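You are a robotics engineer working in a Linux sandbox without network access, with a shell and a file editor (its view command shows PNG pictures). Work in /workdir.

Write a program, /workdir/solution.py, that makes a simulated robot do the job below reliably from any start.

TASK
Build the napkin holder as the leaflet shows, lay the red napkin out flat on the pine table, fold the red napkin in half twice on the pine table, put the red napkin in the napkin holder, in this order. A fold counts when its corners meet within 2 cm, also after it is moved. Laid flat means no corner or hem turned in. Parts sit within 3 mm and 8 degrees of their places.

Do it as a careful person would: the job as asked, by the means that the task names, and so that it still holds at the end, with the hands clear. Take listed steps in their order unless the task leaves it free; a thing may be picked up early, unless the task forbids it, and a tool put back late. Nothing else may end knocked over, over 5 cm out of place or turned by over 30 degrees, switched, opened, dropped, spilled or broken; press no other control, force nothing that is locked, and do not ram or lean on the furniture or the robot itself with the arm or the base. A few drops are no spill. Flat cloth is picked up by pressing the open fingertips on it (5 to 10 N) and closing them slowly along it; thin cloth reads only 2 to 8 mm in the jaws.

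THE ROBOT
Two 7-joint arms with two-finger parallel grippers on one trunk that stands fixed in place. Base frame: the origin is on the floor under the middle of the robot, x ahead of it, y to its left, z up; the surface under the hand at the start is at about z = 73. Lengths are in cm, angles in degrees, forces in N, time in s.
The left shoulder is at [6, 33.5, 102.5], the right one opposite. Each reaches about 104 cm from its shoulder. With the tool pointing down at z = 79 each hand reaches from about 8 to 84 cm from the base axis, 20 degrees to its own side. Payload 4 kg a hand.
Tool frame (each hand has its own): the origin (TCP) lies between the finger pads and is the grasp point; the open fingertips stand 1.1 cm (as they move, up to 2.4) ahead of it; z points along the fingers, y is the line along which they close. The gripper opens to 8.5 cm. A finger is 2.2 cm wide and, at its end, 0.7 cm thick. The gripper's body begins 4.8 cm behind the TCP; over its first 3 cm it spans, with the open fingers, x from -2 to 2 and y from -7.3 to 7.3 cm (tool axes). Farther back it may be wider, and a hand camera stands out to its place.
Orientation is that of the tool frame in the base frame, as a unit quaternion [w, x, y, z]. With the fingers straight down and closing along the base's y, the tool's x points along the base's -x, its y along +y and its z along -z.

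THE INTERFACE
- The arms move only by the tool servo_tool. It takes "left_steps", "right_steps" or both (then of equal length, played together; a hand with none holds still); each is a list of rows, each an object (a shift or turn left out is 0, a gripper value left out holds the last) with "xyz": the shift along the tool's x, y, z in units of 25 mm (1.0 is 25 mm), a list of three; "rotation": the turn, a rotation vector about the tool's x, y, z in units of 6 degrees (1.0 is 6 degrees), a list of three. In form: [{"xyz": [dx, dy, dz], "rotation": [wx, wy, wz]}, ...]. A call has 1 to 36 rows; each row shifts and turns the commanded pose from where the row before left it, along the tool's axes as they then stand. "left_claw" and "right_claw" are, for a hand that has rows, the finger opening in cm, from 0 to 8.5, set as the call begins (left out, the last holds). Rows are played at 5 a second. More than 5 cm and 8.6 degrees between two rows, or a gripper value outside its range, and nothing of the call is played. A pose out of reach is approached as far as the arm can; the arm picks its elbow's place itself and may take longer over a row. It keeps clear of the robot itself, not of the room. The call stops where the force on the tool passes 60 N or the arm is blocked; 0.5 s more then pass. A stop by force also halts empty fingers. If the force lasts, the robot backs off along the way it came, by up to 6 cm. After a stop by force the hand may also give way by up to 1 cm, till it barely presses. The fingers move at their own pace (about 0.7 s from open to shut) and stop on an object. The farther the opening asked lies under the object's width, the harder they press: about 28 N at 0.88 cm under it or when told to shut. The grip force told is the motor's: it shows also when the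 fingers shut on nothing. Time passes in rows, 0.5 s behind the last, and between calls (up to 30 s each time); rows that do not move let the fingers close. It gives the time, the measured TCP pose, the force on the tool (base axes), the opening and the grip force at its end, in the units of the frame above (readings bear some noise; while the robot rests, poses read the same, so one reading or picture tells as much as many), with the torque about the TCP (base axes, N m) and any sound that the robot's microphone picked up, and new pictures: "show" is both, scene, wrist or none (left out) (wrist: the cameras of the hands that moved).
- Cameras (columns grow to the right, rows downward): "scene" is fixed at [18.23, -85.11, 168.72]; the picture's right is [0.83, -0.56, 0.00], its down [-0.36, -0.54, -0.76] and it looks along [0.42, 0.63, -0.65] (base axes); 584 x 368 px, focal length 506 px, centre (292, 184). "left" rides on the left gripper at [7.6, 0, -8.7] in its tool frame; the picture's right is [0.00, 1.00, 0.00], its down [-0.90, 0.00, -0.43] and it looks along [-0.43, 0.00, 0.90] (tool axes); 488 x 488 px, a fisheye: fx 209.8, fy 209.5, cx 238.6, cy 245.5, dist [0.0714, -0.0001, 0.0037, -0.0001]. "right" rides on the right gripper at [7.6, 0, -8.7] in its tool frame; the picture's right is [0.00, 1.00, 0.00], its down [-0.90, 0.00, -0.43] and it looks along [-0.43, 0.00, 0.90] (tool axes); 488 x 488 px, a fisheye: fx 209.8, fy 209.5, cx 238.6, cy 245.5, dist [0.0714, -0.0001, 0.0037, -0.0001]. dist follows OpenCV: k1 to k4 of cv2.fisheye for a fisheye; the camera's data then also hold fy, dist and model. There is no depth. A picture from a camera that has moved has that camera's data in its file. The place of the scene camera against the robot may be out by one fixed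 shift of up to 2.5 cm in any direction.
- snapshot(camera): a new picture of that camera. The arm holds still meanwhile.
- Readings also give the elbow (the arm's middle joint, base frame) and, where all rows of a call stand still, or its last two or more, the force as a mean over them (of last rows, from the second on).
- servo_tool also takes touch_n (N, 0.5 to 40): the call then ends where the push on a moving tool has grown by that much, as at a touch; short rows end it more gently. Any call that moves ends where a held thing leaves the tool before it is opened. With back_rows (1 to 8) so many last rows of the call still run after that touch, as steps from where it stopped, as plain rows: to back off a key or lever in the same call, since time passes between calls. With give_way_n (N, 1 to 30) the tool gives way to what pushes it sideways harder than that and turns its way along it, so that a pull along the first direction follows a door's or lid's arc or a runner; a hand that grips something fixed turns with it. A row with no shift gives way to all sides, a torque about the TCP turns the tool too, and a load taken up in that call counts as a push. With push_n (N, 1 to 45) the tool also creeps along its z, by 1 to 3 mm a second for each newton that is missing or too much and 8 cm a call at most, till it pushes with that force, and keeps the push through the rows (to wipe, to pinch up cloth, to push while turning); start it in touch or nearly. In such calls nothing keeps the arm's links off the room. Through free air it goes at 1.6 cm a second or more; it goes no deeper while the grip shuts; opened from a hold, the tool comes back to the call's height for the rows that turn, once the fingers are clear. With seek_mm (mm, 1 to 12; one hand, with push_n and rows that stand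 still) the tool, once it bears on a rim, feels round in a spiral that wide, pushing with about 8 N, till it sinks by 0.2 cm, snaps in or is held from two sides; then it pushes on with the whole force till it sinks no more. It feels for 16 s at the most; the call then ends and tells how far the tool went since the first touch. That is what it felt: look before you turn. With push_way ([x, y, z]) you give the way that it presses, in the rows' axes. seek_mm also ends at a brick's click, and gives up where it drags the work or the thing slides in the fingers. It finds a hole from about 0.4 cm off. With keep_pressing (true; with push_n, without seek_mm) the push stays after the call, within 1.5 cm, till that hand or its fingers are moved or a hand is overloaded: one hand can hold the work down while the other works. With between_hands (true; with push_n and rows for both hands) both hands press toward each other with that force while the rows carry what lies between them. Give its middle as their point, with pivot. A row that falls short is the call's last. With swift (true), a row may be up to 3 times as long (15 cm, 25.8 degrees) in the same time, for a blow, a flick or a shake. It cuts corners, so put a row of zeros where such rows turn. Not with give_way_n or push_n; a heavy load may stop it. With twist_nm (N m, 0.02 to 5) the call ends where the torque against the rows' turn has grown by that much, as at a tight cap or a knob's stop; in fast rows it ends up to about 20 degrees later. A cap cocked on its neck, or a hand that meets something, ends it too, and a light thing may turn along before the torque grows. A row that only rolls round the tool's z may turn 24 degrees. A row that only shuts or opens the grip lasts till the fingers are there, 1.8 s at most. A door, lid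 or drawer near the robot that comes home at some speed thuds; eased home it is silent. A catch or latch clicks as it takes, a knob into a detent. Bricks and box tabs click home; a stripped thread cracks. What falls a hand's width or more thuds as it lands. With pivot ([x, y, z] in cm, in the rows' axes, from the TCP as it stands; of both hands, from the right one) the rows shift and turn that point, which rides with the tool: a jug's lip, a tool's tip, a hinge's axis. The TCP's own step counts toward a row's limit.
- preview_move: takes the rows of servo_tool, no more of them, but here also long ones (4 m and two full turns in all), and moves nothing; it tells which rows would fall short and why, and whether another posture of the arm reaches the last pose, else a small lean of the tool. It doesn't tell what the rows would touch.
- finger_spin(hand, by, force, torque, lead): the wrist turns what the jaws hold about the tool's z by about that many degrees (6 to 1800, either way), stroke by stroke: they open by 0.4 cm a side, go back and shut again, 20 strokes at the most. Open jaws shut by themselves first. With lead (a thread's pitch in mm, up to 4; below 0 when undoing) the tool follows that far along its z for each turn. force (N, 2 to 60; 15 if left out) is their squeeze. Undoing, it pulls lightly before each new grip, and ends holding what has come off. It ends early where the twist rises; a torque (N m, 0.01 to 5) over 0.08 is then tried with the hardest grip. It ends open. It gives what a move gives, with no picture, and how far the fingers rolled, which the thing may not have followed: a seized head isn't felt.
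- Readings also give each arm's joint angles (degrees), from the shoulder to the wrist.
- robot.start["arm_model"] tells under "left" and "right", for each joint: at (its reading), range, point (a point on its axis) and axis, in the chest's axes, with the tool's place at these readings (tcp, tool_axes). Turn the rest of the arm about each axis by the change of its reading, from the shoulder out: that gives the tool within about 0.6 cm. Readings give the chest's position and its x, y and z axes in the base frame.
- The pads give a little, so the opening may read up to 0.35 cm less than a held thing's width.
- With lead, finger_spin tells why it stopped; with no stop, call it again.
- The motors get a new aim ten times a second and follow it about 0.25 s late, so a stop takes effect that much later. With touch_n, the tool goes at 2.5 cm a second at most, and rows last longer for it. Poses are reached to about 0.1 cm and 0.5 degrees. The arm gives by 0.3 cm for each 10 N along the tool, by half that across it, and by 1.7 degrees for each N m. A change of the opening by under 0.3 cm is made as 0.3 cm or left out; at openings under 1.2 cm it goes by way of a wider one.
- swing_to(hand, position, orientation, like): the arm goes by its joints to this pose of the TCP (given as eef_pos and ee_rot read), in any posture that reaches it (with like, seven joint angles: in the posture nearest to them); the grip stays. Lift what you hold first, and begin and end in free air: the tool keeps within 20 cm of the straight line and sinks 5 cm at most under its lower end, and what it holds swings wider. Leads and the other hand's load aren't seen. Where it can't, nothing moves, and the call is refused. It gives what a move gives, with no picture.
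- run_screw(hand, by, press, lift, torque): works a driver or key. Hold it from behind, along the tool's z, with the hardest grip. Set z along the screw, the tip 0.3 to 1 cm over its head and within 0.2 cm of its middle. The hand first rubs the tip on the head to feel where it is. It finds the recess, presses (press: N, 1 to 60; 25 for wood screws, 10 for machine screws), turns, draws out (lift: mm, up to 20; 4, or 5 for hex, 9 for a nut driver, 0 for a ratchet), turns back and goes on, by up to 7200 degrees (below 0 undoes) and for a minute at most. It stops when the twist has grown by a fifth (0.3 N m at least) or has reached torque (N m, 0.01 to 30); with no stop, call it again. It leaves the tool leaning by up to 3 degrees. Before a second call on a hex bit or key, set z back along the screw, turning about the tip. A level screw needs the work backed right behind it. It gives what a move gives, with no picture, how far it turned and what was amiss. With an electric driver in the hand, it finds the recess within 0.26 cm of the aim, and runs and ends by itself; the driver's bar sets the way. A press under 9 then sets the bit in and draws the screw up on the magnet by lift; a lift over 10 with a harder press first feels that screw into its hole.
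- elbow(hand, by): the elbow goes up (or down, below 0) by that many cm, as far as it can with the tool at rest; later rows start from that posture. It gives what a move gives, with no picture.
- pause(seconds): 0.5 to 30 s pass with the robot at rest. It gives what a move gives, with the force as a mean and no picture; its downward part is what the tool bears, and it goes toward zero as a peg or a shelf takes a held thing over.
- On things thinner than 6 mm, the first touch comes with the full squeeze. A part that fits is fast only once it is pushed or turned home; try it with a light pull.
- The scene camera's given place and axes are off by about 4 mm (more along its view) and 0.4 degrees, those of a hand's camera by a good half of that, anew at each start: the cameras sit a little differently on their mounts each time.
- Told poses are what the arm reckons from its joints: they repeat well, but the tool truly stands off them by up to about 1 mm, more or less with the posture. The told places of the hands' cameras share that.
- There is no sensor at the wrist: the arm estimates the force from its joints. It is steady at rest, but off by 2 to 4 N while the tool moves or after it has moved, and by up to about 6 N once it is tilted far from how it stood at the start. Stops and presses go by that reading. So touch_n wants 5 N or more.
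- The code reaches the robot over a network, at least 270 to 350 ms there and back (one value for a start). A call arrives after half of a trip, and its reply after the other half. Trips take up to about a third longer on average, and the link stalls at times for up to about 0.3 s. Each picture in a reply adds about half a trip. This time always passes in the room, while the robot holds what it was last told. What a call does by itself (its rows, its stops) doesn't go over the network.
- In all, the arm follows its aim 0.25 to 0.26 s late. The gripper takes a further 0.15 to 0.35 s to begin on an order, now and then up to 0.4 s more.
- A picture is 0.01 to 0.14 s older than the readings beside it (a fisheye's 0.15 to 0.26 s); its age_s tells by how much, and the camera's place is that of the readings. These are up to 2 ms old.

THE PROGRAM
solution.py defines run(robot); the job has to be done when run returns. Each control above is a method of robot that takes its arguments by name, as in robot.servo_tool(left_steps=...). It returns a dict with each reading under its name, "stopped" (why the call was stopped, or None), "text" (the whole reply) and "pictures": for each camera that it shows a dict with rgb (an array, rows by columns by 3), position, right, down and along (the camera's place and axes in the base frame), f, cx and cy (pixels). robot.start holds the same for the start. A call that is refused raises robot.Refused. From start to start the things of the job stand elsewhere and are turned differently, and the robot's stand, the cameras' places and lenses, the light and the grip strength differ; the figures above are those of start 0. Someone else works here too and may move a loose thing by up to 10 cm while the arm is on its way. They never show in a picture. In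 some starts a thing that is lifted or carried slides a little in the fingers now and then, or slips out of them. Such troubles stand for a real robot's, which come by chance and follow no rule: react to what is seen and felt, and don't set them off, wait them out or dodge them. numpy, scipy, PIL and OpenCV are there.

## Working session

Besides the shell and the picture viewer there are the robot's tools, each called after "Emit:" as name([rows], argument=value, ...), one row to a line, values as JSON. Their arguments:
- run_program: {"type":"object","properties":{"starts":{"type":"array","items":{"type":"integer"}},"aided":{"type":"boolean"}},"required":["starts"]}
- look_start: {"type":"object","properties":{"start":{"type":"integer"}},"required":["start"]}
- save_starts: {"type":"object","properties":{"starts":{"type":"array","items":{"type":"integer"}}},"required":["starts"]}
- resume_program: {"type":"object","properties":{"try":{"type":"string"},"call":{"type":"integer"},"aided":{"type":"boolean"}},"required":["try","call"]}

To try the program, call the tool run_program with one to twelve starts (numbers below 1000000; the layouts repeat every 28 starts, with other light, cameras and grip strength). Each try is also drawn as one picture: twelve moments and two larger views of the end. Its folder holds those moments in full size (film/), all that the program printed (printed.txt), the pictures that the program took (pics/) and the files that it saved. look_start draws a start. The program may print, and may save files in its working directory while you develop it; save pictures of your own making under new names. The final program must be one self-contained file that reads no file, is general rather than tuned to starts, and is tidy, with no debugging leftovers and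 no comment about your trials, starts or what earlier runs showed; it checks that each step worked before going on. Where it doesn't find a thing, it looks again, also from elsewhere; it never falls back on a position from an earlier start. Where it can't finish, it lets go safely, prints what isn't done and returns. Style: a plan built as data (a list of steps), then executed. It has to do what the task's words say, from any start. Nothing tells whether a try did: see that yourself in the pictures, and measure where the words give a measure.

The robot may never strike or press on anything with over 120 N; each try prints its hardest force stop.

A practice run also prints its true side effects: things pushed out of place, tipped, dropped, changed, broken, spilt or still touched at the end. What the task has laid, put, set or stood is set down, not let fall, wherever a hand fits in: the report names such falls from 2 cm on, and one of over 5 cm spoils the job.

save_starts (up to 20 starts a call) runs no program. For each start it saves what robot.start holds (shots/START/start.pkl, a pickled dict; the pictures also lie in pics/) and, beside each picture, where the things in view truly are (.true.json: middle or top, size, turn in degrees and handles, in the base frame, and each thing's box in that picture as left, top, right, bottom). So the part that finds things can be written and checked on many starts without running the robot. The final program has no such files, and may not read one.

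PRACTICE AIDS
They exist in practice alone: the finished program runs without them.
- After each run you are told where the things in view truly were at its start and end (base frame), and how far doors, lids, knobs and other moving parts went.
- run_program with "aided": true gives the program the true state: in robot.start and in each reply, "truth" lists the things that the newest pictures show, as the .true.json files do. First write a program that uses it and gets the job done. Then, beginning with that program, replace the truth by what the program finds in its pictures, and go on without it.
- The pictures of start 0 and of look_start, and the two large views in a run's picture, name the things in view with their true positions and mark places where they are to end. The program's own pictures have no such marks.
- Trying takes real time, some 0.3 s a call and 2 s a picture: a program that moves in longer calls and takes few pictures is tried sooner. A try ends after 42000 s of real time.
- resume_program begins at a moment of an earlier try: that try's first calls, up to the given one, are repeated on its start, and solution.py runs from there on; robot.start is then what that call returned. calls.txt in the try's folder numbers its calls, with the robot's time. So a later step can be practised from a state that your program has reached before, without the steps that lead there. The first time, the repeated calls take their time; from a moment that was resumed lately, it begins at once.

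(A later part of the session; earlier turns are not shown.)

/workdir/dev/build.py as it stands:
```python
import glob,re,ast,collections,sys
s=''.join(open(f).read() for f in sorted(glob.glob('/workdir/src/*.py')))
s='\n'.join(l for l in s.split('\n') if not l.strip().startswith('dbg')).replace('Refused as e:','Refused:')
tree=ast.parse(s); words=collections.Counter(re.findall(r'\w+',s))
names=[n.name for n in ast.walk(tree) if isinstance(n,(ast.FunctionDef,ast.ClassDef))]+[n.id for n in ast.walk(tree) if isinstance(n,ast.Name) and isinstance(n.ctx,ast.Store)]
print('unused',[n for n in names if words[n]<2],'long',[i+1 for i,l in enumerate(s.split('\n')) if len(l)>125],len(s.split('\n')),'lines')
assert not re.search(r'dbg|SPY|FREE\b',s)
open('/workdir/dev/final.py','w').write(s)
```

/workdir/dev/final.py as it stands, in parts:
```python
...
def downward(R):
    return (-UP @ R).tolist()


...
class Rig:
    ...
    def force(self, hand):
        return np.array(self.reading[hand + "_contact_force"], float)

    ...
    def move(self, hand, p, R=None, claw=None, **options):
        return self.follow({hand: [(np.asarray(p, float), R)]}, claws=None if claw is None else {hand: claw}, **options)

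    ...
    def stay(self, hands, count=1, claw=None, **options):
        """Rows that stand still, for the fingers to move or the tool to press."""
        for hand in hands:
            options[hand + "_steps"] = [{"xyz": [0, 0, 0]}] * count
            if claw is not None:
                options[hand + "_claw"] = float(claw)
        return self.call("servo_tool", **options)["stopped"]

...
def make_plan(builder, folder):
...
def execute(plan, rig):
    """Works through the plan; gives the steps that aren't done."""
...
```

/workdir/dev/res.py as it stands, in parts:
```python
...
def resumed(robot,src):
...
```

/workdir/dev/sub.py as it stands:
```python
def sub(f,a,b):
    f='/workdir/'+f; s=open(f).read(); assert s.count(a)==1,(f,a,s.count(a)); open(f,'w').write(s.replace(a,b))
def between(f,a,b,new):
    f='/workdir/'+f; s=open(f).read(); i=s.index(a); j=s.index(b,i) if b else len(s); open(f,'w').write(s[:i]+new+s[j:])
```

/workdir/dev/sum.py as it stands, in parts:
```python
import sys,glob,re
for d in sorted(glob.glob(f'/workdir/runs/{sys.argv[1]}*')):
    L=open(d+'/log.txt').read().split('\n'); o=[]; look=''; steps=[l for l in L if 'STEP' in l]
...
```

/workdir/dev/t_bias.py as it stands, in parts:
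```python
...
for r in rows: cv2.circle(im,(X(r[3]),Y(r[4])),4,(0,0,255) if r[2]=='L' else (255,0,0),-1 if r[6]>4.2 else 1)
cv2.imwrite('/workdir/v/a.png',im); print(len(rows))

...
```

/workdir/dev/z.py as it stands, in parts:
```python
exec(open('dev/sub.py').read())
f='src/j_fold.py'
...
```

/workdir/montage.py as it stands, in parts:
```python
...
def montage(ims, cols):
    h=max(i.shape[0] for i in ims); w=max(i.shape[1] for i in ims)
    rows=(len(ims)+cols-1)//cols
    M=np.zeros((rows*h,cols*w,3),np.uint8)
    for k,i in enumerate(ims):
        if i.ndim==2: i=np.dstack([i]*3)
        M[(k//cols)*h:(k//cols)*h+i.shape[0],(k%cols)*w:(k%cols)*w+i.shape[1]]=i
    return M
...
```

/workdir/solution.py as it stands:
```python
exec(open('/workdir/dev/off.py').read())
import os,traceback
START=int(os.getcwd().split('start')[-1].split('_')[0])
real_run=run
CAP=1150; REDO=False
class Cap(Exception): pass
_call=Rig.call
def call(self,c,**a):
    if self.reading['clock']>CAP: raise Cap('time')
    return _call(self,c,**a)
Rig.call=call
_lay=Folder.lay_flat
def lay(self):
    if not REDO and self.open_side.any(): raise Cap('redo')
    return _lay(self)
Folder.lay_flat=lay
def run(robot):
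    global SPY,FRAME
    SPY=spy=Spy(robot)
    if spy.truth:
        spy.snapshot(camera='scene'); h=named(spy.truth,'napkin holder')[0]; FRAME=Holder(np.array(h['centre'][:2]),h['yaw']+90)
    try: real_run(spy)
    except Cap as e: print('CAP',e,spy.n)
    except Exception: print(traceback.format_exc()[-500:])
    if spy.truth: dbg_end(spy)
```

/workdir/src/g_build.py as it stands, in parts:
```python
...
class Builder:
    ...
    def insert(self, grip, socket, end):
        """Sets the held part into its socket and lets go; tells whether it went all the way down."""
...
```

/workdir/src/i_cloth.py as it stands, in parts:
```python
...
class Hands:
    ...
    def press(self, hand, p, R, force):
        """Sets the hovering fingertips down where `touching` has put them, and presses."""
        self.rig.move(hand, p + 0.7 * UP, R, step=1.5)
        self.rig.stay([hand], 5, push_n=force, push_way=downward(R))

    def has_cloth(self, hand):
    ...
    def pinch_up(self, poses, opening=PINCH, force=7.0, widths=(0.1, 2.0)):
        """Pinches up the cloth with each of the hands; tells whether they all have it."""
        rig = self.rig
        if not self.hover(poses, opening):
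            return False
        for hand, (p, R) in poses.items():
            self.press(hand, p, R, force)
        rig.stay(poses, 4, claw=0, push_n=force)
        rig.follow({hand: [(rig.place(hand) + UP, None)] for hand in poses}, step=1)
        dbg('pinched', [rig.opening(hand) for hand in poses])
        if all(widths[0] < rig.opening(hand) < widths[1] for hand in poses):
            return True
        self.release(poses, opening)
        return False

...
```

```bash
cd /workdir && python - <<'E'
exec(open('dev/sub.py').read())
sub('src/i_cloth.py','''        """Sets the hovering fingertips down where `touching` has put them, and presses."""
        self.rig.move(hand, p + 0.7 * UP, R, step=1.5)
        self.rig.stay([hand], 5, push_n=force, push_way=downward(R))
''','''        """Sets the hovering fingertips down and presses; gives that force with the offset of the arm's reading added."""
        self.rig.move(hand, p + 0.7 * UP, R, step=1.5)
        force += float(np.clip(self.rig.force(hand)[2] - 0.5, -1.0, 4.5))
        self.rig.stay([hand], 5, push_n=force, push_way=downward(R))
        return force
''')
sub('src/i_cloth.py','''        for hand, (p, R) in poses.items():
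            self.press(hand, p, R, force)
        rig.stay(poses, 4, claw=0, push_n=force)
''','''        pushes = [self.press(hand, p, R, force) for hand, (p, R) in poses.items()]
        rig.stay(poses, 4, claw=0, push_n=sum(pushes) / len(pushes))
''')
E
grep -n "dbg" dev/dv.py | head -20; sed -n 80,140p dev/dv.py; cat dev/res.py; sed -n 211,297p runs/074_start1137/log.txt | grep ">>\|##" | cut -c1-200
```

```text
40:def dbg(*a):
55:def dbg_look(sp,v):
62:        dbg('look',SPY.n,t[0]['lies_open'],'top',t[0]['top_z'],'err',corner_errors(c),'box',np.round(sp.lengths,1),np.round(sp.dents,1),'short',round(norm(np.subtract(*sp.shortfall())),1))
63:def dbg_pair(pair):
73:def dbg_scene(tag):
78:    dbg(tag,SPY.n,*o,'z',c[:,2].tolist())
92:def dbg_fold(tag,snap=True):
95:    dbg(tag,SPY.n,fold_state(),'top',SPY.nap()['top_z'],'w',[SPY.reading[h+'_width'] for h in HANDS] if 'reading' in SPY.__dict__ else '')
96:def dbg_view(tag=None):
99:    if tag: dbg_fold(tag,0)
100:def dbg_end(spy):
103:def dbg_if(c,*a):
104:    if c: dbg(*a,str(c)[:70])
    """each corner's distance from the square that the best three (or two) fit"""
    best=None
    for k in range(4):
        w=unit((c[(k+1)%4]-c[k])[:2]); m=(c[k]+c[(k+1)%4])[:2]/2; n=across(w); n=n*np.sign((c.mean(0)[:2]-m)@n)
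        q=np.roll([m-w*SIDE/2,m+w*SIDE/2,m+w*SIDE/2+n*SIDE,m-w*SIDE/2+n*SIDE],k,0); e=np.linalg.norm(np.c_[q,[73.1]*4]-c,axis=1)
        if best is None or e.sum()<best.sum(): best=e
    return np.round(best,1).tolist()
def fold_state():
    c=SPY.corners(); l=np.c_[FRAME.local(c),c[:,2]-73]; D=np.linalg.norm(c[:,None]-c,axis=-1); f=lambda a:' '.join(f'{x:.1f}' for x in a)
    if D.max()<15: m=l.mean(0)*(1,1,0); return f'max {D.max():.1f} at {f(m[:2])} : '+' | '.join(f(x) for x in l-m)
    ps=((0,1),(3,2)) if D[0,1]<D[0,3] else ((0,3),(1,2))
    return ' | '.join(f'{a}-{b} {f(l[a]-l[b])}' for a,b in ps)
def dbg_fold(tag,snap=True):
    if not SPY or not SPY.truth: return
    if snap: SPY.snapshot(camera='scene')
    dbg(tag,SPY.n,fold_state(),'top',SPY.nap()['top_z'],'w',[SPY.reading[h+'_width'] for h in HANDS] if 'reading' in SPY.__dict__ else '')
def dbg_view(tag=None):
    if not SPY: return
    SPY.snapshot(camera='left')
    if tag: dbg_fold(tag,0)
def dbg_end(spy):
    spy.snapshot(camera='scene'); h=named(spy.truth,'napkin holder')[0]
    print('SEATED',sum(abs(t['foot_top_z'][0]-75)<0.15 and t['tilt']<3 for t in named(spy.truth,'fence')+named(spy.truth,'tree')),fold_state()[:24])
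def dbg_if(c,*a):
    if c: dbg(*a,str(c)[:70])
# head for resumed tests: true holder, stored mount
exec(open('/workdir/dev/off.py').read())
import os,json,random
START=int(os.getcwd().split('start')[-1].split('_')[0]); random.seed(START)
def resumed(robot,src):
    global SPY,FRAME
    SPY=spy=Spy(robot); rig=Rig(spy); b=Builder(rig); T=[]
    for f in glob.glob(f'/workdir/shots/{START%28}/**/*.true.json',recursive=True):
        j=json.load(open(f)); T+=j if isinstance(j,list) else j.get('things',[])
    h=[x for x in T if x['name']=='napkin holder' and 'centre' in x][0]
    FRAME=b.holder=b.frame=Holder(np.array(h['centre'][:2]),h['yaw']+90); b.filled=[*SLOTS,*HOLES]
    rig.mounts['left']=np.load(f'/workdir/runs/{src}_start{START}/mount.npy')
    s=Folder(rig,b); s.table=b.frame; spy.snapshot(camera='left')
    return spy,rig,b,s
   >> STEP set a tree in the front right hole
   >> stand tree True -0.7969755821852683
   >> close [-0.1, 0.1, -0.0] y0 t104/104 m0.91
   >> survey [-0.2, -0.1, -0.0] y0 t104/104 m0.82
   >> stand tree False -0.5853550939077155
   >> close [-0.2, -0.1, -0.0] y0 t104/104 m0.83
   >> stand tree True 0.9413704880167035
   >> close [0.0, -0.1, -0.0] y0 t104/104 m0.90
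   >> front right lean 0 5.6 270 0 15 0
   >> close [-0.0, -0.1, 0.0] y0 t0/0 m0.87
   >> holder [ 0.08  0.02 -0.07] 0.9
   >> inserted drawn 0.0 [-0.03 -0.04  0.05] None
   >> inspect 0.99
   >> stands front right [ 0.07 -0.    0.  ] 0.88 2 0.89
   >> STEP see that the holder is complete
```

```bash
cd /workdir && cat > dev/sol_res.py <<'E'
exec(open('/workdir/dev/res.py').read())
def run(robot):
    spy,rig,b,s=resumed(robot,'074')
    print([x.name for x in execute(make_plan(b,s)[9:11],rig)])
E
cp dev/sol_res.py solution.py
```

```text
(no output)
```

Emit:
resume_program(try="074_start1137", call=305, aided=true)

```text
start 1137: the program ran to its end; ended at 794 s after 60 calls; force stops 0; side effects: none; picture: runs/075_start1137/film.png
truly, at the start (base frame, cm): napkin holder middle [67.5, -6.2, 75.0], turned -92.0 degrees; long picket fence middle [79.4, -29.3, 76.3], turned -92.0 degrees; long picket fence middle [67.7, -24.1, 76.3], turned 172.0 degrees; long picket fence middle [69.4, -34.9, 76.3], turned -98.0 degrees; turned green tree middle [60.9, -44.3, 74.3], turned -175.0 degrees; turned green tree middle [78.1, -39.3, 76.2], turned 6.0 degrees; turned green tree middle [53.2, -32.8, 77.4], turned 175.0 degrees; turned green tree middle [47.5, -30.4, 76.2], turned -69.0 degrees; red napkin middle [69.3, 27.7, 74.6], its own corners [[74.2, 29.0, 73.1], [73.0, 20.3, 73.1], [67.6, 16.4, 73.1], [62.0, 41.0, 73.1]], 35% lying open; pine table top [63.8, -27.4, 73.0], turned -92.0 degrees; napkin holder top [67.5, -6.2, 75.8], turned -92.0 degrees; brown project board middle [67.3, -14.5, 73.6], turned -92.0 degrees
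truly, at the end (base frame, cm): napkin holder middle [67.4, -6.7, 75.0], turned -91.0 degrees; long picket fence middle [67.2, -17.9, 77.1], turned 179.0 degrees; long picket fence middle [78.6, -6.9, 77.1], turned -91.0 degrees; long picket fence middle [67.6, 4.5, 77.1], turned 179.0 degrees; turned green tree middle [56.0, -17.7, 78.2], turned 83.0 degrees; turned green tree middle [56.4, 4.7, 78.2], turned 53.0 degrees; turned green tree middle [78.4, -18.1, 78.2], turned -175.0 degrees; turned green tree middle [78.8, 4.3, 78.2], turned -45.0 degrees; red napkin middle [43.0, 33.5, 73.2], its own corners [[50.0, 17.5, 73.1], [49.8, 17.7, 73.1], [50.6, 49.3, 73.1], [51.1, 48.9, 73.5]], 51% lying open; pine table top [63.8, -27.4, 73.0], turned -92.0 degrees; napkin holder top [67.4, -6.7, 75.8], turned -91.0 degrees; brown project board middle [67.3, -14.5, 73.6], turned -92.0 degrees
[]
```

```bash
cd /workdir && grep "STEP\|>> band\|>> pinched\|>> tent\|>> look\|>> jut\|>> F[12]" runs/075*/log.txt | cut -c1-150; python dev/pinch_stats.py 075 | grep -v "^press"
```

```text
   >> STEP lay the napkin out flat
   >> look 4 0.95 top 74.4 err [0.0, 1.6, 1.2, 0.0] box [24.4 28.4 26.5 28.2] [0.4 0.5 2.6 2.9] short 4.9
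   >> look 6 0.95 top 74.4 err [0.0, 1.6, 1.2, 0.0] box [28.  30.6 31.2 31.2] [0.4 0.5 0.6 0.5] short 2.0
   >> pinched [0.19, 0.19]
   >> band 1.0 1.0 29.0
   >> look 26 0.89 top 73.7 err [0.0, 5.5, 5.6, 0.2] box [26.4 31.  26.6 30.3] [0.3 0.3 0.3 0.3] short 4.1
   >> look 39 1.0 top 73.6 err [0.1, 0.1, 0.4, 0.2] box [30.9 31.  31.1 30.8] [0.4 0.3 0.2 0.4] short 0.8
   >> STEP fold the napkin in half
   >> pinched [0.19, 0.19]
   >> tent 7 [[10.8, 11.0], [10.5, 10.6]]
   >> look 60 0.51 top 74.6 err [31.0, 0.2, 0.2, 30.7] box [15.1 31.3 15.5 30.8] [0.4 0.4 0.3 0.4] short 8.2
   >> F1 60 0-1 0.2 -0.2 0.0 | 3-2 0.5 -0.4 0.4 top 74.6 w [8.52, 3.48]
4
corner L bias 3..9 n 1 press 3.1 sink 0.60 shut 5.9 missed 0 uneven 0 0.00
corner R bias 2..3 n 1 press 3.2 sink 0.71 shut 7.4 missed 0 uneven 0 0.00
crease L bias -9..0 n 1 press 7.5 sink 0.60 shut 8.7 missed 0 uneven 0 0.10
crease R bias 3..9 n 1 press 3.6 sink 0.58 shut 4.5 missed 0 uneven 0 0.05
```

```bash
cd /workdir && python dev/build.py && cp dev/final.py solution.py && cp dev/final.py dev/final_v2.py && python -c "import solution" && (python -m pyflakes solution.py || true)
```

```text
unused [] long [] 2177 lines
python3.13: No module named pyflakes
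```

Emit:
run_program(starts=[1140,1141,1142,1143,1144,1145,1146,1147,1148,1149,1150,1151])

```text
start 1140: the program ran to its end; ended at 2326 s after 1008 calls; force stops 0; side effects: none; picture: runs/076_start1140/film.png
truly, at the start (base frame, cm): napkin holder middle [70.7, -9.8, 75.0], turned -85.0 degrees; long picket fence middle [86.6, -38.8, 76.3], turned 105.0 degrees; long picket fence middle [67.6, -37.8, 76.3], turned -160.0 degrees; long picket fence middle [76.3, -38.6, 76.3], turned 77.0 degrees; turned green tree middle [71.8, -29.2, 77.4], turned 150.0 degrees; turned green tree middle [70.3, -46.4, 76.2], turned 39.0 degrees; turned green tree middle [58.2, -28.2, 77.4], turned -66.0 degrees; turned green tree middle [55.6, -37.8, 76.2], turned 157.0 degrees; red napkin middle [76.3, 32.7, 74.6], its own corners [[79.4, 35.7, 73.1], [82.3, 28.3, 73.9], [74.1, 24.1, 73.1], [70.4, 44.3, 73.1]], 32% lying open; pine table top [69.5, -31.3, 73.0], turned -85.0 degrees; napkin holder top [70.7, -9.8, 75.8], turned -85.0 degrees; brown project board middle [71.5, -18.1, 73.6], turned -85.0 degrees
truly, at the end (base frame, cm): napkin holder middle [67.1, -10.5, 75.0], turned -85.0 degrees; long picket fence middle [68.2, -21.7, 77.1], turned -175.0 degrees; long picket fence middle [78.3, -9.5, 77.1], turned -85.0 degrees; long picket fence middle [66.1, 0.7, 77.1], turned 5.0 degrees; turned green tree middle [79.3, -20.7, 78.2], turned 170.0 degrees; turned green tree middle [77.3, 1.7, 78.2], turned 17.0 degrees; turned green tree middle [54.9, -0.4, 78.2], turned -105.0 degrees; turned green tree middle [57.0, -22.7, 78.2], turned -177.0 degrees; red napkin middle [67.2, -9.4, 76.6], its own corners [[58.9, -3.1,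 77.0], [60.2, -4.3, 76.8], [59.1, -4.1, 76.4], [59.0, -4.5, 76.5]], 23% lying open; pine table top [69.5, -31.3, 73.0], turned -85.0 degrees; napkin holder top [67.1, -10.5, 75.8], turned -85.0 degrees; brown project board middle [71.5, -18.1, 73.6], turned -85.0 degrees; carton leaflet middle [65.6, 75.1, 86.3], turned -85.0 degrees
All steps are done.

start 1141: the program ran to its end; ended at 837 s after 385 calls; force stops 0; side effects: none; picture: runs/076_start1141/film.png
truly, at the start (base frame, cm): napkin holder middle [67.3, -12.4, 75.0], turned -93.0 degrees; long picket fence middle [78.5, -35.9, 76.3], turned -93.0 degrees; long picket fence middle [60.0, -38.8, 76.3], turned 99.0 degrees; long picket fence middle [68.1, -30.6, 76.3], turned 14.0 degrees; turned green tree middle [60.4, -47.9, 76.2], turned 126.0 degrees; turned green tree middle [73.2, -45.1, 76.2], turned -41.0 degrees; turned green tree middle [51.5, -29.5, 77.4], turned 177.0 degrees; turned green tree middle [45.4, -33.8, 76.2], turned -62.0 degrees; red napkin middle [72.4, 22.1, 74.4], its own corners [[74.2, 25.8, 73.1], [81.4, 22.2, 73.1], [74.0, 11.1, 73.1], [60.3, 29.7, 73.1]], 39% lying open; pine table top [63.0, -33.5, 73.0], turned -93.0 degrees; napkin holder top [67.3, -12.4, 75.8], turned -93.0 degrees; brown project board middle [66.8, -20.7, 73.6], turned -93.0 degrees
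truly, at the end (base frame, cm): napkin holder middle [67.2, -12.9, 75.0], turned -93.0 degrees; long picket fence middle [66.6, -24.0, 77.1], turned 177.0 degrees; long picket fence middle [67.9, -1.7, 77.1], turned 177.0 degrees; long picket fence middle [78.4, -13.6, 77.1], turned 87.0 degrees; turned green tree middle [56.7, -1.1, 78.2], turned 159.0 degrees; turned green tree middle [55.4, -23.4, 78.2], turned -14.0 degrees; turned green tree middle [77.8, -24.7, 78.2], turned 178.0 degrees; turned green tree middle [79.0, -2.4, 78.2], turned -62.0 degrees; red napkin middle [66.8, -11.7, 76.4], its own corners [[60.7, -3.7, 76.4], [60.1, -4.6, 76.1], [60.4, -4.6, 75.9], [60.5, -4.2, 76.4]], 24% lying open; pine table top [63.0, -33.5, 73.0], turned -93.0 degrees; napkin holder top [67.2, -12.9, 75.8], turned -93.0 degrees; brown project board middle [66.8, -20.7, 73.6], turned -93.0 degrees; carton leaflet middle [74.4, 72.4, 86.3], turned -93.0 degrees
All steps are done.

start 1142: the program ran to its end; ended at 1692 s after 724 calls; force stops 0; side effects: none; picture: runs/076_start1142/film.png
truly, at the start (base frame, cm): napkin holder middle [72.1, -11.5, 75.0], turned -94.0 degrees; long picket fence middle [66.9, -38.8, 76.3], turned 118.0 degrees; long picket fence middle [78.9, -30.6, 76.3], turned -1.0 degrees; long picket fence middle [76.9, -46.9, 73.6], turned 162.0 degrees; turned green tree middle [73.8, -35.1, 77.4], turned -111.0 degrees; turned green tree middle [66.1, -46.8, 76.2], turned 56.0 degrees; turned green tree middle [54.0, -23.2, 76.2], turned 72.0 degrees; turned green tree middle [50.8, -31.0, 76.2], turned -42.0 degrees; red napkin middle [88.5, 22.4, 74.4], its own corners [[91.2, 25.4, 73.0], [95.7,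 18.2, 73.4], [91.0, 9.9, 73.3], [78.3, 32.1, 73.2]], 34% lying open; pine table top [67.3, -32.5, 73.0], turned -94.0 degrees; napkin holder top [72.1, -11.5, 75.8], turned -94.0 degrees; brown project board middle [71.4, -19.8, 73.6], turned -94.0 degrees
truly, at the end (base frame, cm): napkin holder middle [70.5, -12.4, 75.0], turned -93.0 degrees; long picket fence middle [71.1, -1.2, 77.1], turned 177.0 degrees; long picket fence middle [81.7, -13.0, 77.1], turned 87.0 degrees; long picket fence middle [69.9, -23.6, 77.1], turned -3.0 degrees; turned green tree middle [82.3, -1.9, 78.2], turned -79.0 degrees; turned green tree middle [81.1, -24.2, 78.2], turned 128.0 degrees; turned green tree middle [58.7, -23.0, 78.2], turned 82.0 degrees; turned green tree middle [59.9, -0.6, 78.2], turned -30.0 degrees; red napkin middle [70.6, -10.6, 76.4], its own corners [[63.2, -3.3, 76.7], [63.4, -4.6, 76.1], [63.6, -4.2, 75.9], [63.6, -4.2, 77.3]], 24% lying open; pine table top [67.3, -32.5, 73.0], turned -94.0 degrees; napkin holder top [70.5, -12.4, 75.8], turned -93.0 degrees; brown project board middle [71.4, -19.7, 73.6], turned -94.0 degrees
All steps are done.

start 1143: the program ran to its end; ended at 998 s after 445 calls; force stops 0; side effects: none; picture: runs/076_start1143/film.png
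truly, at the start (base frame, cm): napkin holder middle [65.8, -10.0, 75.0], turned -91.0 degrees; long picket fence middle [78.0, -32.9, 76.3], turned -91.0 degrees; long picket fence middle [59.6, -39.5, 76.3], turned 88.0 degrees; long picket fence middle [64.8, -29.0, 76.3], turned -45.0 degrees; turned green tree middle [71.7, -48.1, 74.3], turned 176.0 degrees; turned green tree middle [65.8, -36.5, 77.4], turned 177.0 degrees; turned green tree middle [49.2, -21.0, 76.2], turned -165.0 degrees; turned green tree middle [44.3, -27.8, 76.2], turned -78.0 degrees; red napkin middle [77.7, 34.3, 74.4], its own corners [[80.5, 36.0, 73.1], [84.8, 29.6, 73.1], [78.6, 23.9, 73.1], [69.4, 45.2, 73.1]], 34% lying open; pine table top [62.6, -28.8, 73.0], turned -91.0 degrees; napkin holder top [65.8, -10.0, 75.8], turned -91.0 degrees; brown project board middle [65.7, -18.3, 73.6], turned -91.0 degrees
truly, at the end (base frame, cm): napkin holder middle [65.7, -10.3, 75.0], turned -90.0 degrees; long picket fence middle [65.7, -21.5, 77.1], turned -180.0 degrees; long picket fence middle [65.6, 0.9, 77.1], turned -180.0 degrees; long picket fence middle [76.9, -10.3, 77.1], turned 90.0 degrees; turned green tree middle [54.5, 0.9, 78.2], turned -49.0 degrees; turned green tree middle [76.9, -21.5, 78.2], turned -170.0 degrees; turned green tree middle [54.5, -21.5, 78.2], turned -149.0 degrees; turned green tree middle [76.9, 0.9, 78.2], turned -93.0 degrees; red napkin middle [65.4, -8.9, 76.3], its own corners [[57.4, -2.3, 76.1], [57.7, -3.6, 76.5], [57.4, -2.8, 76.5], [57.5, -2.8, 76.3]], 25% lying open; pine table top [62.6, -28.8, 73.0], turned -91.0 degrees; napkin holder top [65.7, -10.3, 75.8], turned -90.0 degrees; brown project board middle [65.7, -18.3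, 73.6], turned -91.0 degrees
All steps are done.

start 1144: the program ran to its end; ended at 758 s after 346 calls; force stops 0; side effects: none; picture: runs/076_start1144/film.png
truly, at the start (base frame, cm): napkin holder middle [68.2, -4.5, 75.0], turned -96.0 degrees; long picket fence middle [61.2, -39.1, 75.1], turned 159.0 degrees; long picket fence middle [76.2, -24.8, 76.3], turned -1.0 degrees; long picket fence middle [67.9, -27.4, 76.3], turned -96.0 degrees; turned green tree middle [64.2, -20.9, 77.4], turned 129.0 degrees; turned green tree middle [77.3, -33.5, 77.4], turned 65.0 degrees; turned green tree middle [45.5, -24.4, 76.2], turned 62.0 degrees; turned green tree middle [55.4, -22.5, 77.4], turned 26.0 degrees; red napkin middle [78.1, 29.7, 74.6], its own corners [[81.8, 33.1, 73.1], [86.1, 25.6, 75.0], [77.6, 20.3, 73.0], [69.1, 39.3, 73.1]], 32% lying open; pine table top [62.9, -25.3, 73.0], turned -96.0 degrees; napkin holder top [68.2, -4.5, 75.8], turned -96.0 degrees; brown project board middle [67.3, -12.7, 73.6], turned -96.0 degrees
truly, at the end (base frame, cm): napkin holder middle [67.9, -4.7, 75.0], turned -97.0 degrees; long picket fence middle [79.0, -6.0, 77.1], turned -97.0 degrees; long picket fence middle [69.2, 6.4, 77.1], turned -7.0 degrees; long picket fence middle [66.6, -15.8, 77.1], turned 173.0 degrees; turned green tree middle [58.1, 7.7, 78.2], turned 86.0 degrees; turned green tree middle [80.3, 5.1, 78.2], turned 88.0 degrees; turned green tree middle [55.5, -14.6, 78.2], turned 70.0 degrees; turned green tree middle [77.7, -17.1, 78.2], turned 19.0 degrees; red napkin middle [67.9, -3.1, 76.1], its own corners [[61.5, 4.7, 76.4], [61.2, 4.6, 76.3], [61.3, 4.9, 76.3], [61.7, 3.9, 76.7]],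 26% lying open; pine table top [62.9, -25.3, 73.0], turned -96.0 degrees; napkin holder top [67.9, -4.7, 75.8], turned -97.0 degrees; brown project board middle [67.3, -12.7, 73.6], turned -96.0 degrees; green t-shirt middle [71.7, -63.3, 76.3], its own corners (two of the hem, then the upper outer ends) [[65.1, -63.3, 73.1], [70.0, -63.3, 73.1], [74.0, -73.6, 73.1], [67.1, -55.5, 73.1]], the middle of its top edge [79.4, -65.5, 73.2], 19% lying open
All steps are done.

start 1145: the program ran to its end; ended at 1170 s after 446 calls; force stops 0; side effects: none; picture: runs/076_start1145/film.png
truly, at the start (base frame, cm): napkin holder middle [63.3, -0.6, 75.0], turned -87.0 degrees; long picket fence middle [73.6, -23.9, 76.3], turned 28.0 degrees; long picket fence middle [60.3, -22.9, 76.3], turned 100.0 degrees; long picket fence middle [66.5, -23.2, 76.3], turned -87.0 degrees; turned green tree middle [70.1, -38.4, 74.3], turned -170.0 degrees; turned green tree middle [61.2, -36.3, 76.2], turned 165.0 degrees; turned green tree middle [54.5, -19.2, 77.4], turned -30.0 degrees; turned green tree middle [45.9, -25.3, 76.2], turned 12.0 degrees; red napkin middle [67.9, 32.5, 74.5], its own corners [[70.3, 36.4, 73.1], [75.3, 29.3, 73.4], [72.6, 20.1, 73.1], [56.8, 39.3, 73.1]], 34% lying open; pine table top [61.2, -22.0, 73.0], turned -87.0 degrees; napkin holder top [63.3, -0.6, 75.8], turned -87.0 degrees; brown project board middle [63.7, -8.8, 73.6], turned -87.0 degrees
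truly, at the end (base frame, cm): napkin holder middle [56.9, -2.1, 75.0], turned -94.0 degrees; long picket fence middle [68.1, -3.0, 77.1], turned 86.0 degrees; long picket fence middle [56.0, -5.6, 77.9], turned 27.0 degrees; long picket fence middle [57.8, 9.1, 77.1], turned 176.0 degrees; turned green tree middle [70.1, -38.4, 74.3], turned -170.0 degrees; turned green tree middle [61.2, -36.3, 76.2], turned 165.0 degrees; turned green tree middle [54.5, -19.2, 77.4], turned -30.0 degrees; turned green tree middle [45.9, -25.3, 76.2], turned 12.0 degrees; red napkin middle [67.9, 32.5, 74.5], its own corners [[70.3, 36.4, 73.1], [75.3, 29.3, 73.4], [72.6, 20.1, 73.1], [56.8, 39.3, 73.1]], 34% lying open; pine table top [61.2, -22.0, 73.0], turned -87.0 degrees; napkin holder top [56.9, -2.1, 75.8], turned -94.0 degrees; brown project board middle [63.7, -8.8, 73.6], turned -87.0 degrees; green t-shirt middle [75.7, -58.2, 76.3], its own corners (two of the hem, then the upper outer ends) [[69.2, -59.2, 73.1], [74.0, -58.5, 73.1], [79.5, -68.0, 73.1], [69.9, -51.2, 73.1]], the middle of its top edge [83.6, -59.2, 73.2], 19% lying open
set a fence in the right slot: no loose fence is to be seen
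set a fence in the right slot: no fence can be brought to the right socket
Not done: set a fence in the right slot; set a tree in the back left hole; set a tree in the back right hole; set a tree in the front left hole; set a tree in the front right hole; see that the holder is complete; lay the napkin out flat; fold the napkin in half; fold the napkin in half again; put the napkin in the holder; see that the holder is still complete

start 1146: the program ran to its end; ended at 840 s after 378 calls; force stops 0; side effects: none; picture: runs/076_start1146/film.png
truly, at the start (base frame, cm): napkin holder middle [65.0, -3.8, 75.0], turned -90.0 degrees; long picket fence middle [70.1, -39.1, 75.7], turned -67.0 degrees; long picket fence middle [72.2, -26.6, 76.3], turned -90.0 degrees; long picket fence middle [67.0, -26.6, 76.3], turned -90.0 degrees; turned green tree middle [61.9, -41.6, 74.3], turned 1.0 degrees; turned green tree middle [58.5, -29.8, 77.4], turned 117.0 degrees; turned green tree middle [52.7, -24.8, 77.4], turned -2.0 degrees; turned green tree middle [44.1, -28.3, 76.2], turned 159.0 degrees; red napkin middle [69.8, 32.1, 74.9], its own corners [[73.8, 34.3, 73.1], [74.3, 23.9, 76.5], [67.7, 21.4, 73.1], [61.7, 42.5, 73.2]], 35% lying open; pine table top [61.8, -25.0, 73.0], turned -90.0 degrees; napkin holder top [65.0, -3.8, 75.8], turned -90.0 degrees; brown project board middle [65.0, -12.1, 73.6], turned -90.0 degrees
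truly, at the end (base frame, cm): napkin holder middle [64.8, -4.0, 75.0], turned -91.0 degrees; long picket fence middle [76.0, -4.2, 77.1], turned 89.0 degrees; long picket fence middle [65.0, 7.2, 77.1], turned 179.0 degrees; long picket fence middle [64.5, -15.2, 77.1], turned 179.0 degrees; turned green tree middle [53.4, -15.0, 78.2], turned 107.0 degrees; turned green tree middle [53.8, 7.4, 78.2], turned 151.0 degrees; turned green tree middle [76.2, 6.9, 78.2], turned 20.0 degrees; turned green tree middle [75.7, -15.4, 78.2], turned 172.0 degrees; red napkin middle [64.7, -2.7, 76.1], its own corners [[57.2, 4.5, 75.9], [57.1, 4.1, 75.9], [57.6, 4.2, 75.9], [57.6, 4.1, 76.3]], 26% lying open; pine table top [61.8, -25.0, 73.0], turned -90.0 degrees; napkin holder top [64.8, -4.0, 75.8], turned -91.0 degrees; brown project board middle [65.0, -12.0, 73.6], turned -90.0 degrees; green t-shirt middle [74.5, -62.0, 76.3], its own corners (two of the hem, then the upper outer ends) [[67.9, -62.6, 73.1], [72.8, -62.1, 73.1], [77.8, -71.9, 73.1], [69.1, -54.7, 73.1]], the middle of its top edge [82.3, -63.3, 73.2], 19% lying open
All steps are done.

start 1147: the program ran to its end; ended at 762 s after 354 calls; force stops 0; side effects: none; picture: runs/076_start1147/film.png
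truly, at the start (base frame, cm): napkin holder middle [67.0, -9.9, 75.0], turned -92.0 degrees; long picket fence middle [75.7, -27.8, 76.3], turned -12.0 degrees; long picket fence middle [65.8, -33.9, 76.3], turned -178.0 degrees; long picket fence middle [76.1, -43.5, 75.8], turned -39.0 degrees; turned green tree middle [61.0, -39.6, 77.4], turned -33.0 degrees; turned green tree middle [67.1, -44.0, 76.2], turned 18.0 degrees; turned green tree middle [49.7, -27.4, 76.2], turned 81.0 degrees; turned green tree middle [49.7, -35.4, 76.2], turned 8.0 degrees; red napkin middle [72.0, 29.5, 74.4], its own corners [[76.4, 33.6, 73.1], [79.7, 25.1, 73.4], [70.3, 23.3, 73.1], [62.7, 39.7, 73.2]], 36% lying open; pine table top [63.2, -31.1, 73.0], turned -92.0 degrees; napkin holder top [67.0, -9.9, 75.8], turned -92.0 degrees; brown project board middle [66.7, -18.2, 73.6], turned -92.0 degrees
truly, at the end (base frame, cm): napkin holder middle [66.6, -10.5, 75.0], turned -91.0 degrees; long picket fence middle [77.8, -10.7, 77.1], turned 89.0 degrees; long picket fence middle [66.8, 0.8, 77.1], turned 179.0 degrees; long picket fence middle [66.3, -21.7, 77.1], turned -1.0 degrees; turned green tree middle [78.1, 0.5, 78.2], turned -5.0 degrees; turned green tree middle [77.6, -21.9, 78.2], turned 115.0 degrees; turned green tree middle [55.7, 1.0, 78.2], turned 122.0 degrees; turned green tree middle [55.1, -21.4, 78.2], turned 18.0 degrees; red napkin middle [66.4, -9.6, 76.4], its own corners [[59.7, -1.8, 76.4], [59.6, -2.7, 76.0], [60.0, -2.6, 75.8], [59.7, -2.4, 76.6]], 24% lying open; pine table top [63.2, -31.1, 73.0], turned -92.0 degrees; napkin holder top [66.6, -10.5, 75.8], turned -91.0 degrees; brown project board middle [66.7, -18.2, 73.6], turned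 -92.0 degrees
All steps are done.

start 1148: the program ran to its end; ended at 1154 s after 520 calls; force stops 0; side effects: none; picture: runs/076_start1148/film.png
truly, at the start (base frame, cm): napkin holder middle [71.3, -5.6, 75.0], turned -99.0 degrees; long picket fence middle [77.6, -35.0, 76.3], turned 72.0 degrees; long picket fence middle [74.9, -29.2, 76.3], turned -99.0 degrees; long picket fence middle [69.8, -28.4, 76.3], turned -99.0 degrees; turned green tree middle [62.5, -31.9, 77.4], turned 30.0 degrees; turned green tree middle [66.7, -40.5, 76.2], turned 153.0 degrees; turned green tree middle [52.2, -18.6, 76.2], turned 127.0 degrees; turned green tree middle [56.4, -25.2, 77.4], turned 179.0 degrees; red napkin middle [89.1, 25.2, 74.4], its own corners [[91.4, 28.7, 73.1], [98.2, 23.6, 74.1], [93.4, 14.5, 73.3], [77.2, 32.9, 73.2]], 34% lying open; pine table top [64.9, -26.4, 73.0], turned -100.0 degrees; napkin holder top [71.3, -5.6, 75.8], turned -99.0 degrees; brown project board middle [70.0, -13.8, 73.6], turned -99.0 degrees; green t-shirt middle [71.0, -64.9, 76.3], its own corners (two of the hem, then the upper outer ends) [[64.5, -64.4, 73.1], [69.3, -64.8, 73.1], [72.6, -75.3, 73.1], [67.0, -56.8, 73.1]], the middle of its top edge [78.5, -67.6, 73.2], 19% lying open
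truly, at the end (base frame, cm): napkin holder middle [71.0, -6.2, 75.0], turned -100.0 degrees; long picket fence middle [82.0, -8.0, 77.1], turned 80.0 degrees; long picket fence middle [69.1, -17.2, 77.1], turned 170.0 degrees; long picket fence middle [72.8, 4.9, 77.1], turned 170.0 degrees; turned green tree middle [83.9, 3.0, 78.2], turned 55.0 degrees; turned green tree middle [61.8, 6.7, 78.2], turned 136.0 degrees; turned green tree middle [58.1, -15.4, 78.2], turned 130.0 degrees; turned green tree middle [80.2, -19.1, 78.2], turned 173.0 degrees; red napkin middle [71.3, -4.2, 76.4], its own corners [[64.8, 3.2, 77.4], [65.6, 2.7, 77.2], [64.4, 3.2, 76.7], [64.5, 2.5, 76.7]], 24% lying open; pine table top [64.9, -26.4, 73.0], turned -100.0 degrees; napkin holder top [71.0, -6.2, 75.8], turned -100.0 degrees; brown project board middle [70.0, -13.8, 73.6], turned -99.0 degrees; green t-shirt middle [71.0, -64.9, 76.3], its own corners (two of the hem, then the upper outer ends) [[64.5, -64.4, 73.1], [69.3, -64.8, 73.1], [72.6, -75.3, 73.1], [67.0, -56.8, 73.1]], the middle of its top edge [78.5, -67.6, 73.2], 19% lying open
All steps are done.

start 1149: the program ran to its end; ended at 776 s after 362 calls; force stops 0; side effects: none; picture: runs/076_start1149/film.png
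truly, at the start (base frame, cm): napkin holder middle [67.8, -4.9, 75.0], turned -97.0 degrees; long picket fence middle [77.2, -29.2, 76.3], turned -97.0 degrees; long picket fence middle [69.1, -28.1, 76.3], turned 11.0 degrees; long picket fence middle [62.1, -33.0, 76.3], turned 179.0 degrees; turned green tree middle [57.8, -27.0, 77.4], turned 123.0 degrees; turned green tree middle [58.1, -39.7, 76.2], turned 85.0 degrees; turned green tree middle [45.6, -19.1, 76.2], turned 147.0 degrees; turned green tree middle [50.3, -27.2, 77.4], turned 69.0 degrees; red napkin middle [79.5, 31.6, 74.8], its own corners [[83.2, 34.3, 73.1], [85.4, 26.6, 73.3], [78.5, 23.2, 73.1], [72.9, 42.2, 73.2]], 28% lying open; pine table top [61.9, -25.7, 73.0], turned -97.0 degrees; napkin holder top [67.8, -4.9, 75.8], turned -97.0 degrees; brown project board middle [66.7, -13.2, 73.6], turned -97.0 degrees
truly, at the end (base frame, cm): napkin holder middle [67.8, -5.8, 75.0], turned -98.0 degrees; long picket fence middle [66.2, -16.9, 77.1], turned 172.0 degrees; long picket fence middle [78.9, -7.4, 77.1], turned 82.0 degrees; long picket fence middle [69.5, 5.3, 77.1], turned 172.0 degrees; turned green tree middle [80.6, 3.6, 78.2], turned 160.0 degrees; turned green tree middle [58.4, 7.0, 78.2], turned 74.0 degrees; turned green tree middle [55.1, -15.2, 78.2], turned 147.0 degrees; turned green tree middle [77.3, -18.5, 78.2], turned 85.0 degrees; red napkin middle [67.3, -4.8, 76.3], its own corners [[62.0, 3.6, 76.0], [62.0, 3.7, 75.9], [62.2, 4.1, 75.9], [62.2, 2.9, 76.7]], 24% lying open; pine table top [61.9, -25.7, 73.0], turned -97.0 degrees; napkin holder top [67.8, -5.8, 75.8], turned -98.0 degrees; brown project board middle [66.7, -13.2, 73.6], turned -97.0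 degrees; green t-shirt middle [69.9, -63.9, 76.3], its own corners (two of the hem, then the upper outer ends) [[63.3, -63.7, 73.1], [68.1, -63.8, 73.1], [71.9, -74.2, 73.1], [65.4, -56.0, 73.1]], the middle of its top edge [77.5, -66.2, 73.2], 19% lying open
All steps are done.

start 1150: the program ran to its end; ended at 874 s after 412 calls; force stops 0; side effects: none; picture: runs/076_start1150/film.png
truly, at the start (base frame, cm): napkin holder middle [66.6, -3.2, 75.0], turned -95.0 degrees; long picket fence middle [68.8, -38.4, 75.1], turned 155.0 degrees; long picket fence middle [72.0, -26.5, 76.3], turned -95.0 degrees; long picket fence middle [62.9, -23.1, 76.3], turned -149.0 degrees; turned green tree middle [76.7, -29.4, 77.4], turned 173.0 degrees; turned green tree middle [58.9, -40.7, 74.3], turned -136.0 degrees; turned green tree middle [54.4, -19.4, 77.4], turned -122.0 degrees; turned green tree middle [54.9, -27.3, 77.4], turned 177.0 degrees; red napkin middle [85.5, 27.2, 74.5], its own corners [[88.8, 30.2, 73.1], [92.7, 23.7, 73.5], [87.0, 14.4, 73.2], [76.0, 36.8, 73.1]], 35% lying open; pine table top [62.4, -24.5, 73.0], turned -95.0 degrees; napkin holder top [66.6, -3.2, 75.8], turned -95.0 degrees; brown project board middle [65.9, -11.4, 73.6], turned -95.0 degrees
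truly, at the end (base frame, cm): napkin holder middle [66.2, -3.5, 75.0], turned -95.0 degrees; long picket fence middle [77.4, -4.5, 77.1], turned -95.0 degrees; long picket fence middle [65.2, -14.6, 77.1], turned 175.0 degrees; long picket fence middle [67.3, 7.7, 77.1], turned 175.0 degrees; turned green tree middle [76.3, -15.7, 78.2], turned -178.0 degrees; turned green tree middle [54.1, -13.6, 78.2], turned 148.0 degrees; turned green tree middle [56.2, 8.7, 78.2], turned -145.0 degrees; turned green tree middle [78.4, 6.6, 78.2], turned -167.0 degrees; red napkin middle [65.7, -2.9, 76.2], its own corners [[59.9, 5.5, 75.9], [59.3, 4.9, 75.9], [59.9, 5.0, 75.9], [60.0, 5.0, 76.4]], 25% lying open; pine table top [62.4, -24.5, 73.0], turned -95.0 degrees; napkin holder top [66.2, -3.5, 75.8], turned -95.0 degrees; brown project board middle [65.9, -11.4, 73.6], turned -95.0 degrees; green t-shirt middle [72.1, -62.3, 76.3], its own corners (two of the hem, then the upper outer ends) [[65.5, -62.4, 73.1], [70.4, -62.3, 73.1], [74.6, -72.5, 73.1], [67.3, -54.6, 73.1]], the middle of its top edge [79.8, -64.3, 73.2], 19% lying open
All steps are done.

start 1151: the program ran to its end; ended at 779 s after 357 calls; force stops 0; side effects: none; picture: runs/076_start1151/film.png
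truly, at the start (base frame, cm): napkin holder middle [69.4, -4.7, 75.0], turned -98.0 degrees; long picket fence middle [78.8, -29.0, 76.3], turned -98.0 degrees; long picket fence middle [63.1, -23.9, 76.3], turned 77.0 degrees; long picket fence middle [70.6, -28.5, 76.3], turned -131.0 degrees; turned green tree middle [68.4, -38.9, 76.2], turned 139.0 degrees; turned green tree middle [61.0, -41.4, 74.3], turned -166.0 degrees; turned green tree middle [46.5, -25.2, 76.2], turned 42.0 degrees; turned green tree middle [51.6, -11.6, 76.2], turned 23.0 degrees; red napkin middle [79.8, 27.4, 74.6], its own corners [[85.2, 32.0, 73.1], [86.3, 22.6, 73.2], [80.0, 18.2, 73.1], [71.8, 37.9, 73.1]], 33% lying open; pine table top [63.5, -25.4, 73.0], turned -98.0 degrees; napkin holder top [69.4, -4.7, 75.8], turned -98.0 degrees; brown project board middle [68.3, -12.9, 73.6], turned -98.0 degrees
truly, at the end (base frame, cm): napkin holder middle [69.0, -5.0, 75.0], turned -98.0 degrees; long picket fence middle [67.5, -16.1, 77.1], turned 172.0 degrees; long picket fence middle [70.5, 6.1, 77.1], turned -8.0 degrees; long picket fence middle [80.2, -6.5, 77.1], turned -98.0 degrees; turned green tree middle [78.6, -17.6, 78.2], turned 67.0 degrees; turned green tree middle [59.4, 7.7, 78.2], turned -109.0 degrees; turned green tree middle [56.5, -14.6, 78.2], turned 48.0 degrees; turned green tree middle [81.6, 4.6, 78.2], turned 54.0 degrees; red napkin middle [69.3, -3.4, 76.1], its own corners [[63.0, 4.0, 76.1], [62.5, 4.2, 76.0], [62.7, 4.6, 75.9], [63.0, 3.6, 76.2]], 26% lying open; pine table top [63.5, -25.4, 73.0], turned -98.0 degrees; napkin holder top [69.0, -5.0, 75.8], turned -98.0 degrees; brown project board middle [68.3, -12.9, 73.6], turned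 -98.0 degrees; green t-shirt middle [71.4, -63.7, 76.3], its own corners (two of the hem, then the upper outer ends) [[64.8, -63.4, 73.1], [69.7, -63.6, 73.1], [73.4, -74.0, 73.1], [67.0, -55.7, 73.1]], the middle of its top edge [79.0, -66.0, 73.2], 19% lying open
All steps are done.
```

```bash
cd /workdir; ls runs/076_start1145; ls runs/076_start1145/pics | head -8; ls runs/076_start1145/pics | wc -l; sed -n 60,64p runs/076_start1145/calls.txt | cut -c1-300
```

```text
calls.txt
film
film.png
pics
printed.txt
solution.py
000_left.json
000_left.png
000_right.json
000_right.png
000_scene.json
000_scene.png
005_left.json
005_left.png
386
60 145.2 s snapshot
61 146.9 s servo_tool
62 147.2 s snapshot
63 150.9 s servo_tool
64 153.2 s servo_tool
```

View /workdir/runs/076_start1145/film.png

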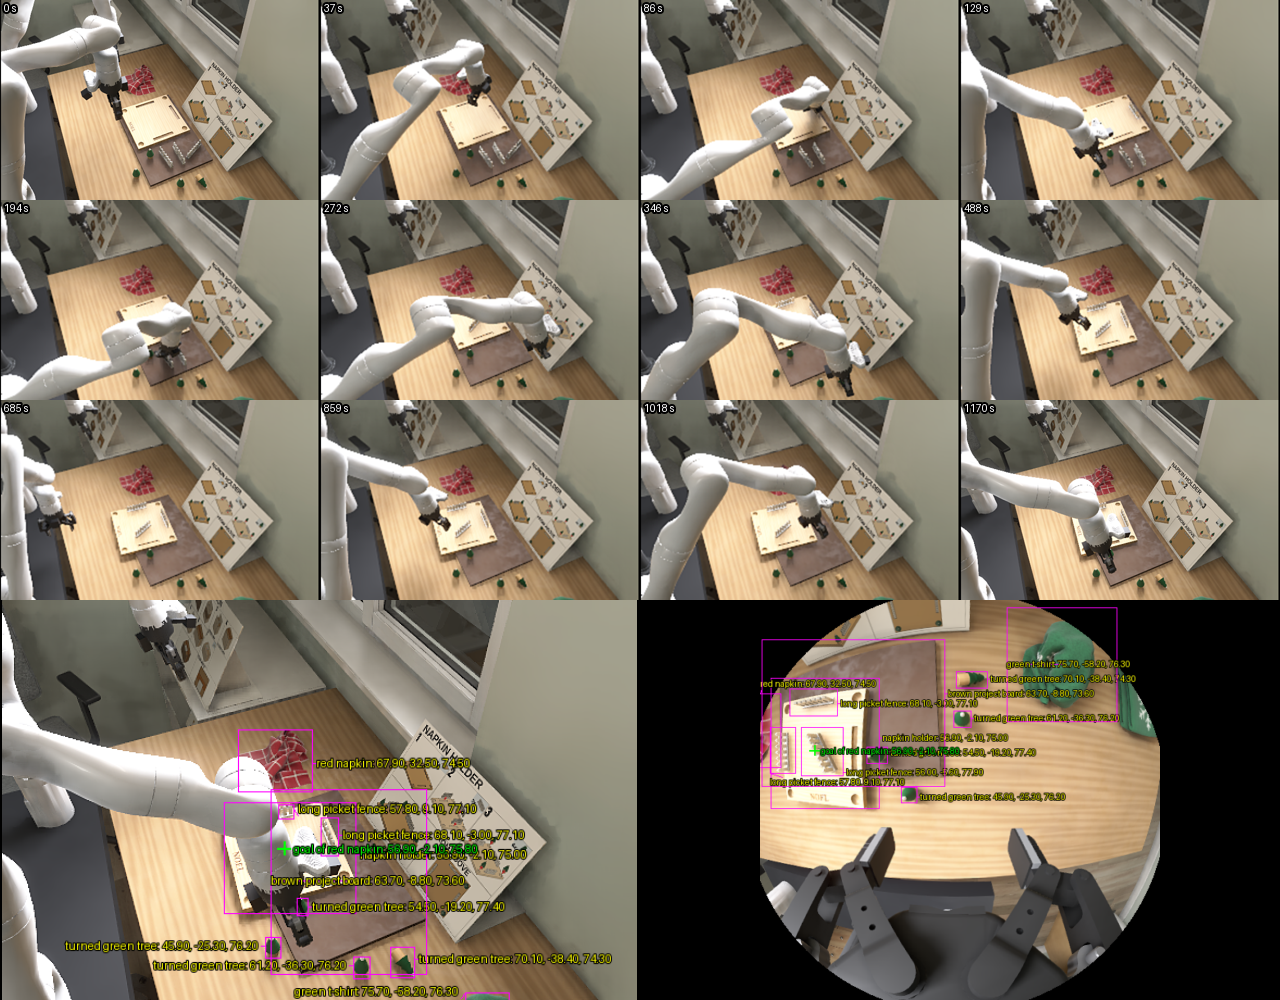

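```bash
cd /workdir && cat > dev/pics.py <<'E'
# pics.py RUN cols scale from to [every]
import sys,glob,cv2
sys.path.insert(0,'/workdir'); from montage import montage
run=glob.glob(f'/workdir/runs/{sys.argv[1]}')[0]; cols=int(sys.argv[2]); sc=float(sys.argv[3]); a,b=int(sys.argv[4]),int(sys.argv[5]); ev=int(sys.argv[6]) if len(sys.argv)>6 else 1
T={int(l.split()[0]):l.split()[1] for l in open(run+'/calls.txt') if l[0].isdigit()}; ims=[]
for f in sorted(glob.glob(run+'/pics/*.png'),key=lambda f:int(f.split('/')[-1].split('_')[0])):
    n=int(f.split('/')[-1].split('_')[0])
    if a<=n<=b:
        i=cv2.resize(cv2.imread(f),None,fx=sc,fy=sc,interpolation=cv2.INTER_AREA); cv2.putText(i,f'{n} {T.get(n)}',(3,14),0,0.5,(0,255,255),1); ims.append(i)
cv2.imwrite('/workdir/v/a.png',montage(ims[::ev],cols)); print(len(ims[::ev]))
E
python dev/pics.py 076_start1145 5 0.62 66 150; sed -n 66,150p runs/076_start1145/calls.txt | awk '{printf "%s:%s%s ",$1,$2,($4=="snapshot"?"P":"")}'
```

```text
19
66:157.4 67:159.6 68:161.4 69:165.1 70:165.4P 71:167.9 72:168.2P 73:170.8 74:171.1P 75:184.0 76:184.3P 77:186.2 78:186.5P 79:189.4 80:191.7 81:194.1 82:195.9 83:199.8 84:201.8 85:203.6 86:205.6 87:205.9P 88:207.7 89:208.0P 90:209.8 91:210.2P 92:219.0 93:219.3P 94:221.7 95:222.1P 96:224.9 97:227.3 98:229.7 99:232.3 100:236.2 101:238.9 102:240.5 103:242.5 104:242.8P 105:244.9 106:248.2 107:249.6 108:252.2 109:254.1 110:256.0 111:256.3P 112:258.0 113:258.3P 114:263.2 115:264.6 116:268.4 117:270.0 118:271.9 119:273.6 120:273.9P 121:275.7 122:276.0P 123:278.5 124:278.8P 125:294.3 126:294.6P 127:296.6 128:297.0P 129:299.1 130:299.4P 131:307.6 132:307.9P 133:309.9 134:310.2P 135:312.4 136:312.7P 137:326.0 138:326.3P 139:328.5 140:328.8P 141:331.0 142:331.3P 143:342.6 144:343.0P 145:345.5 146:345.8P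 147:348.9 148:349.3P 149:359.9 150:363.5 
```

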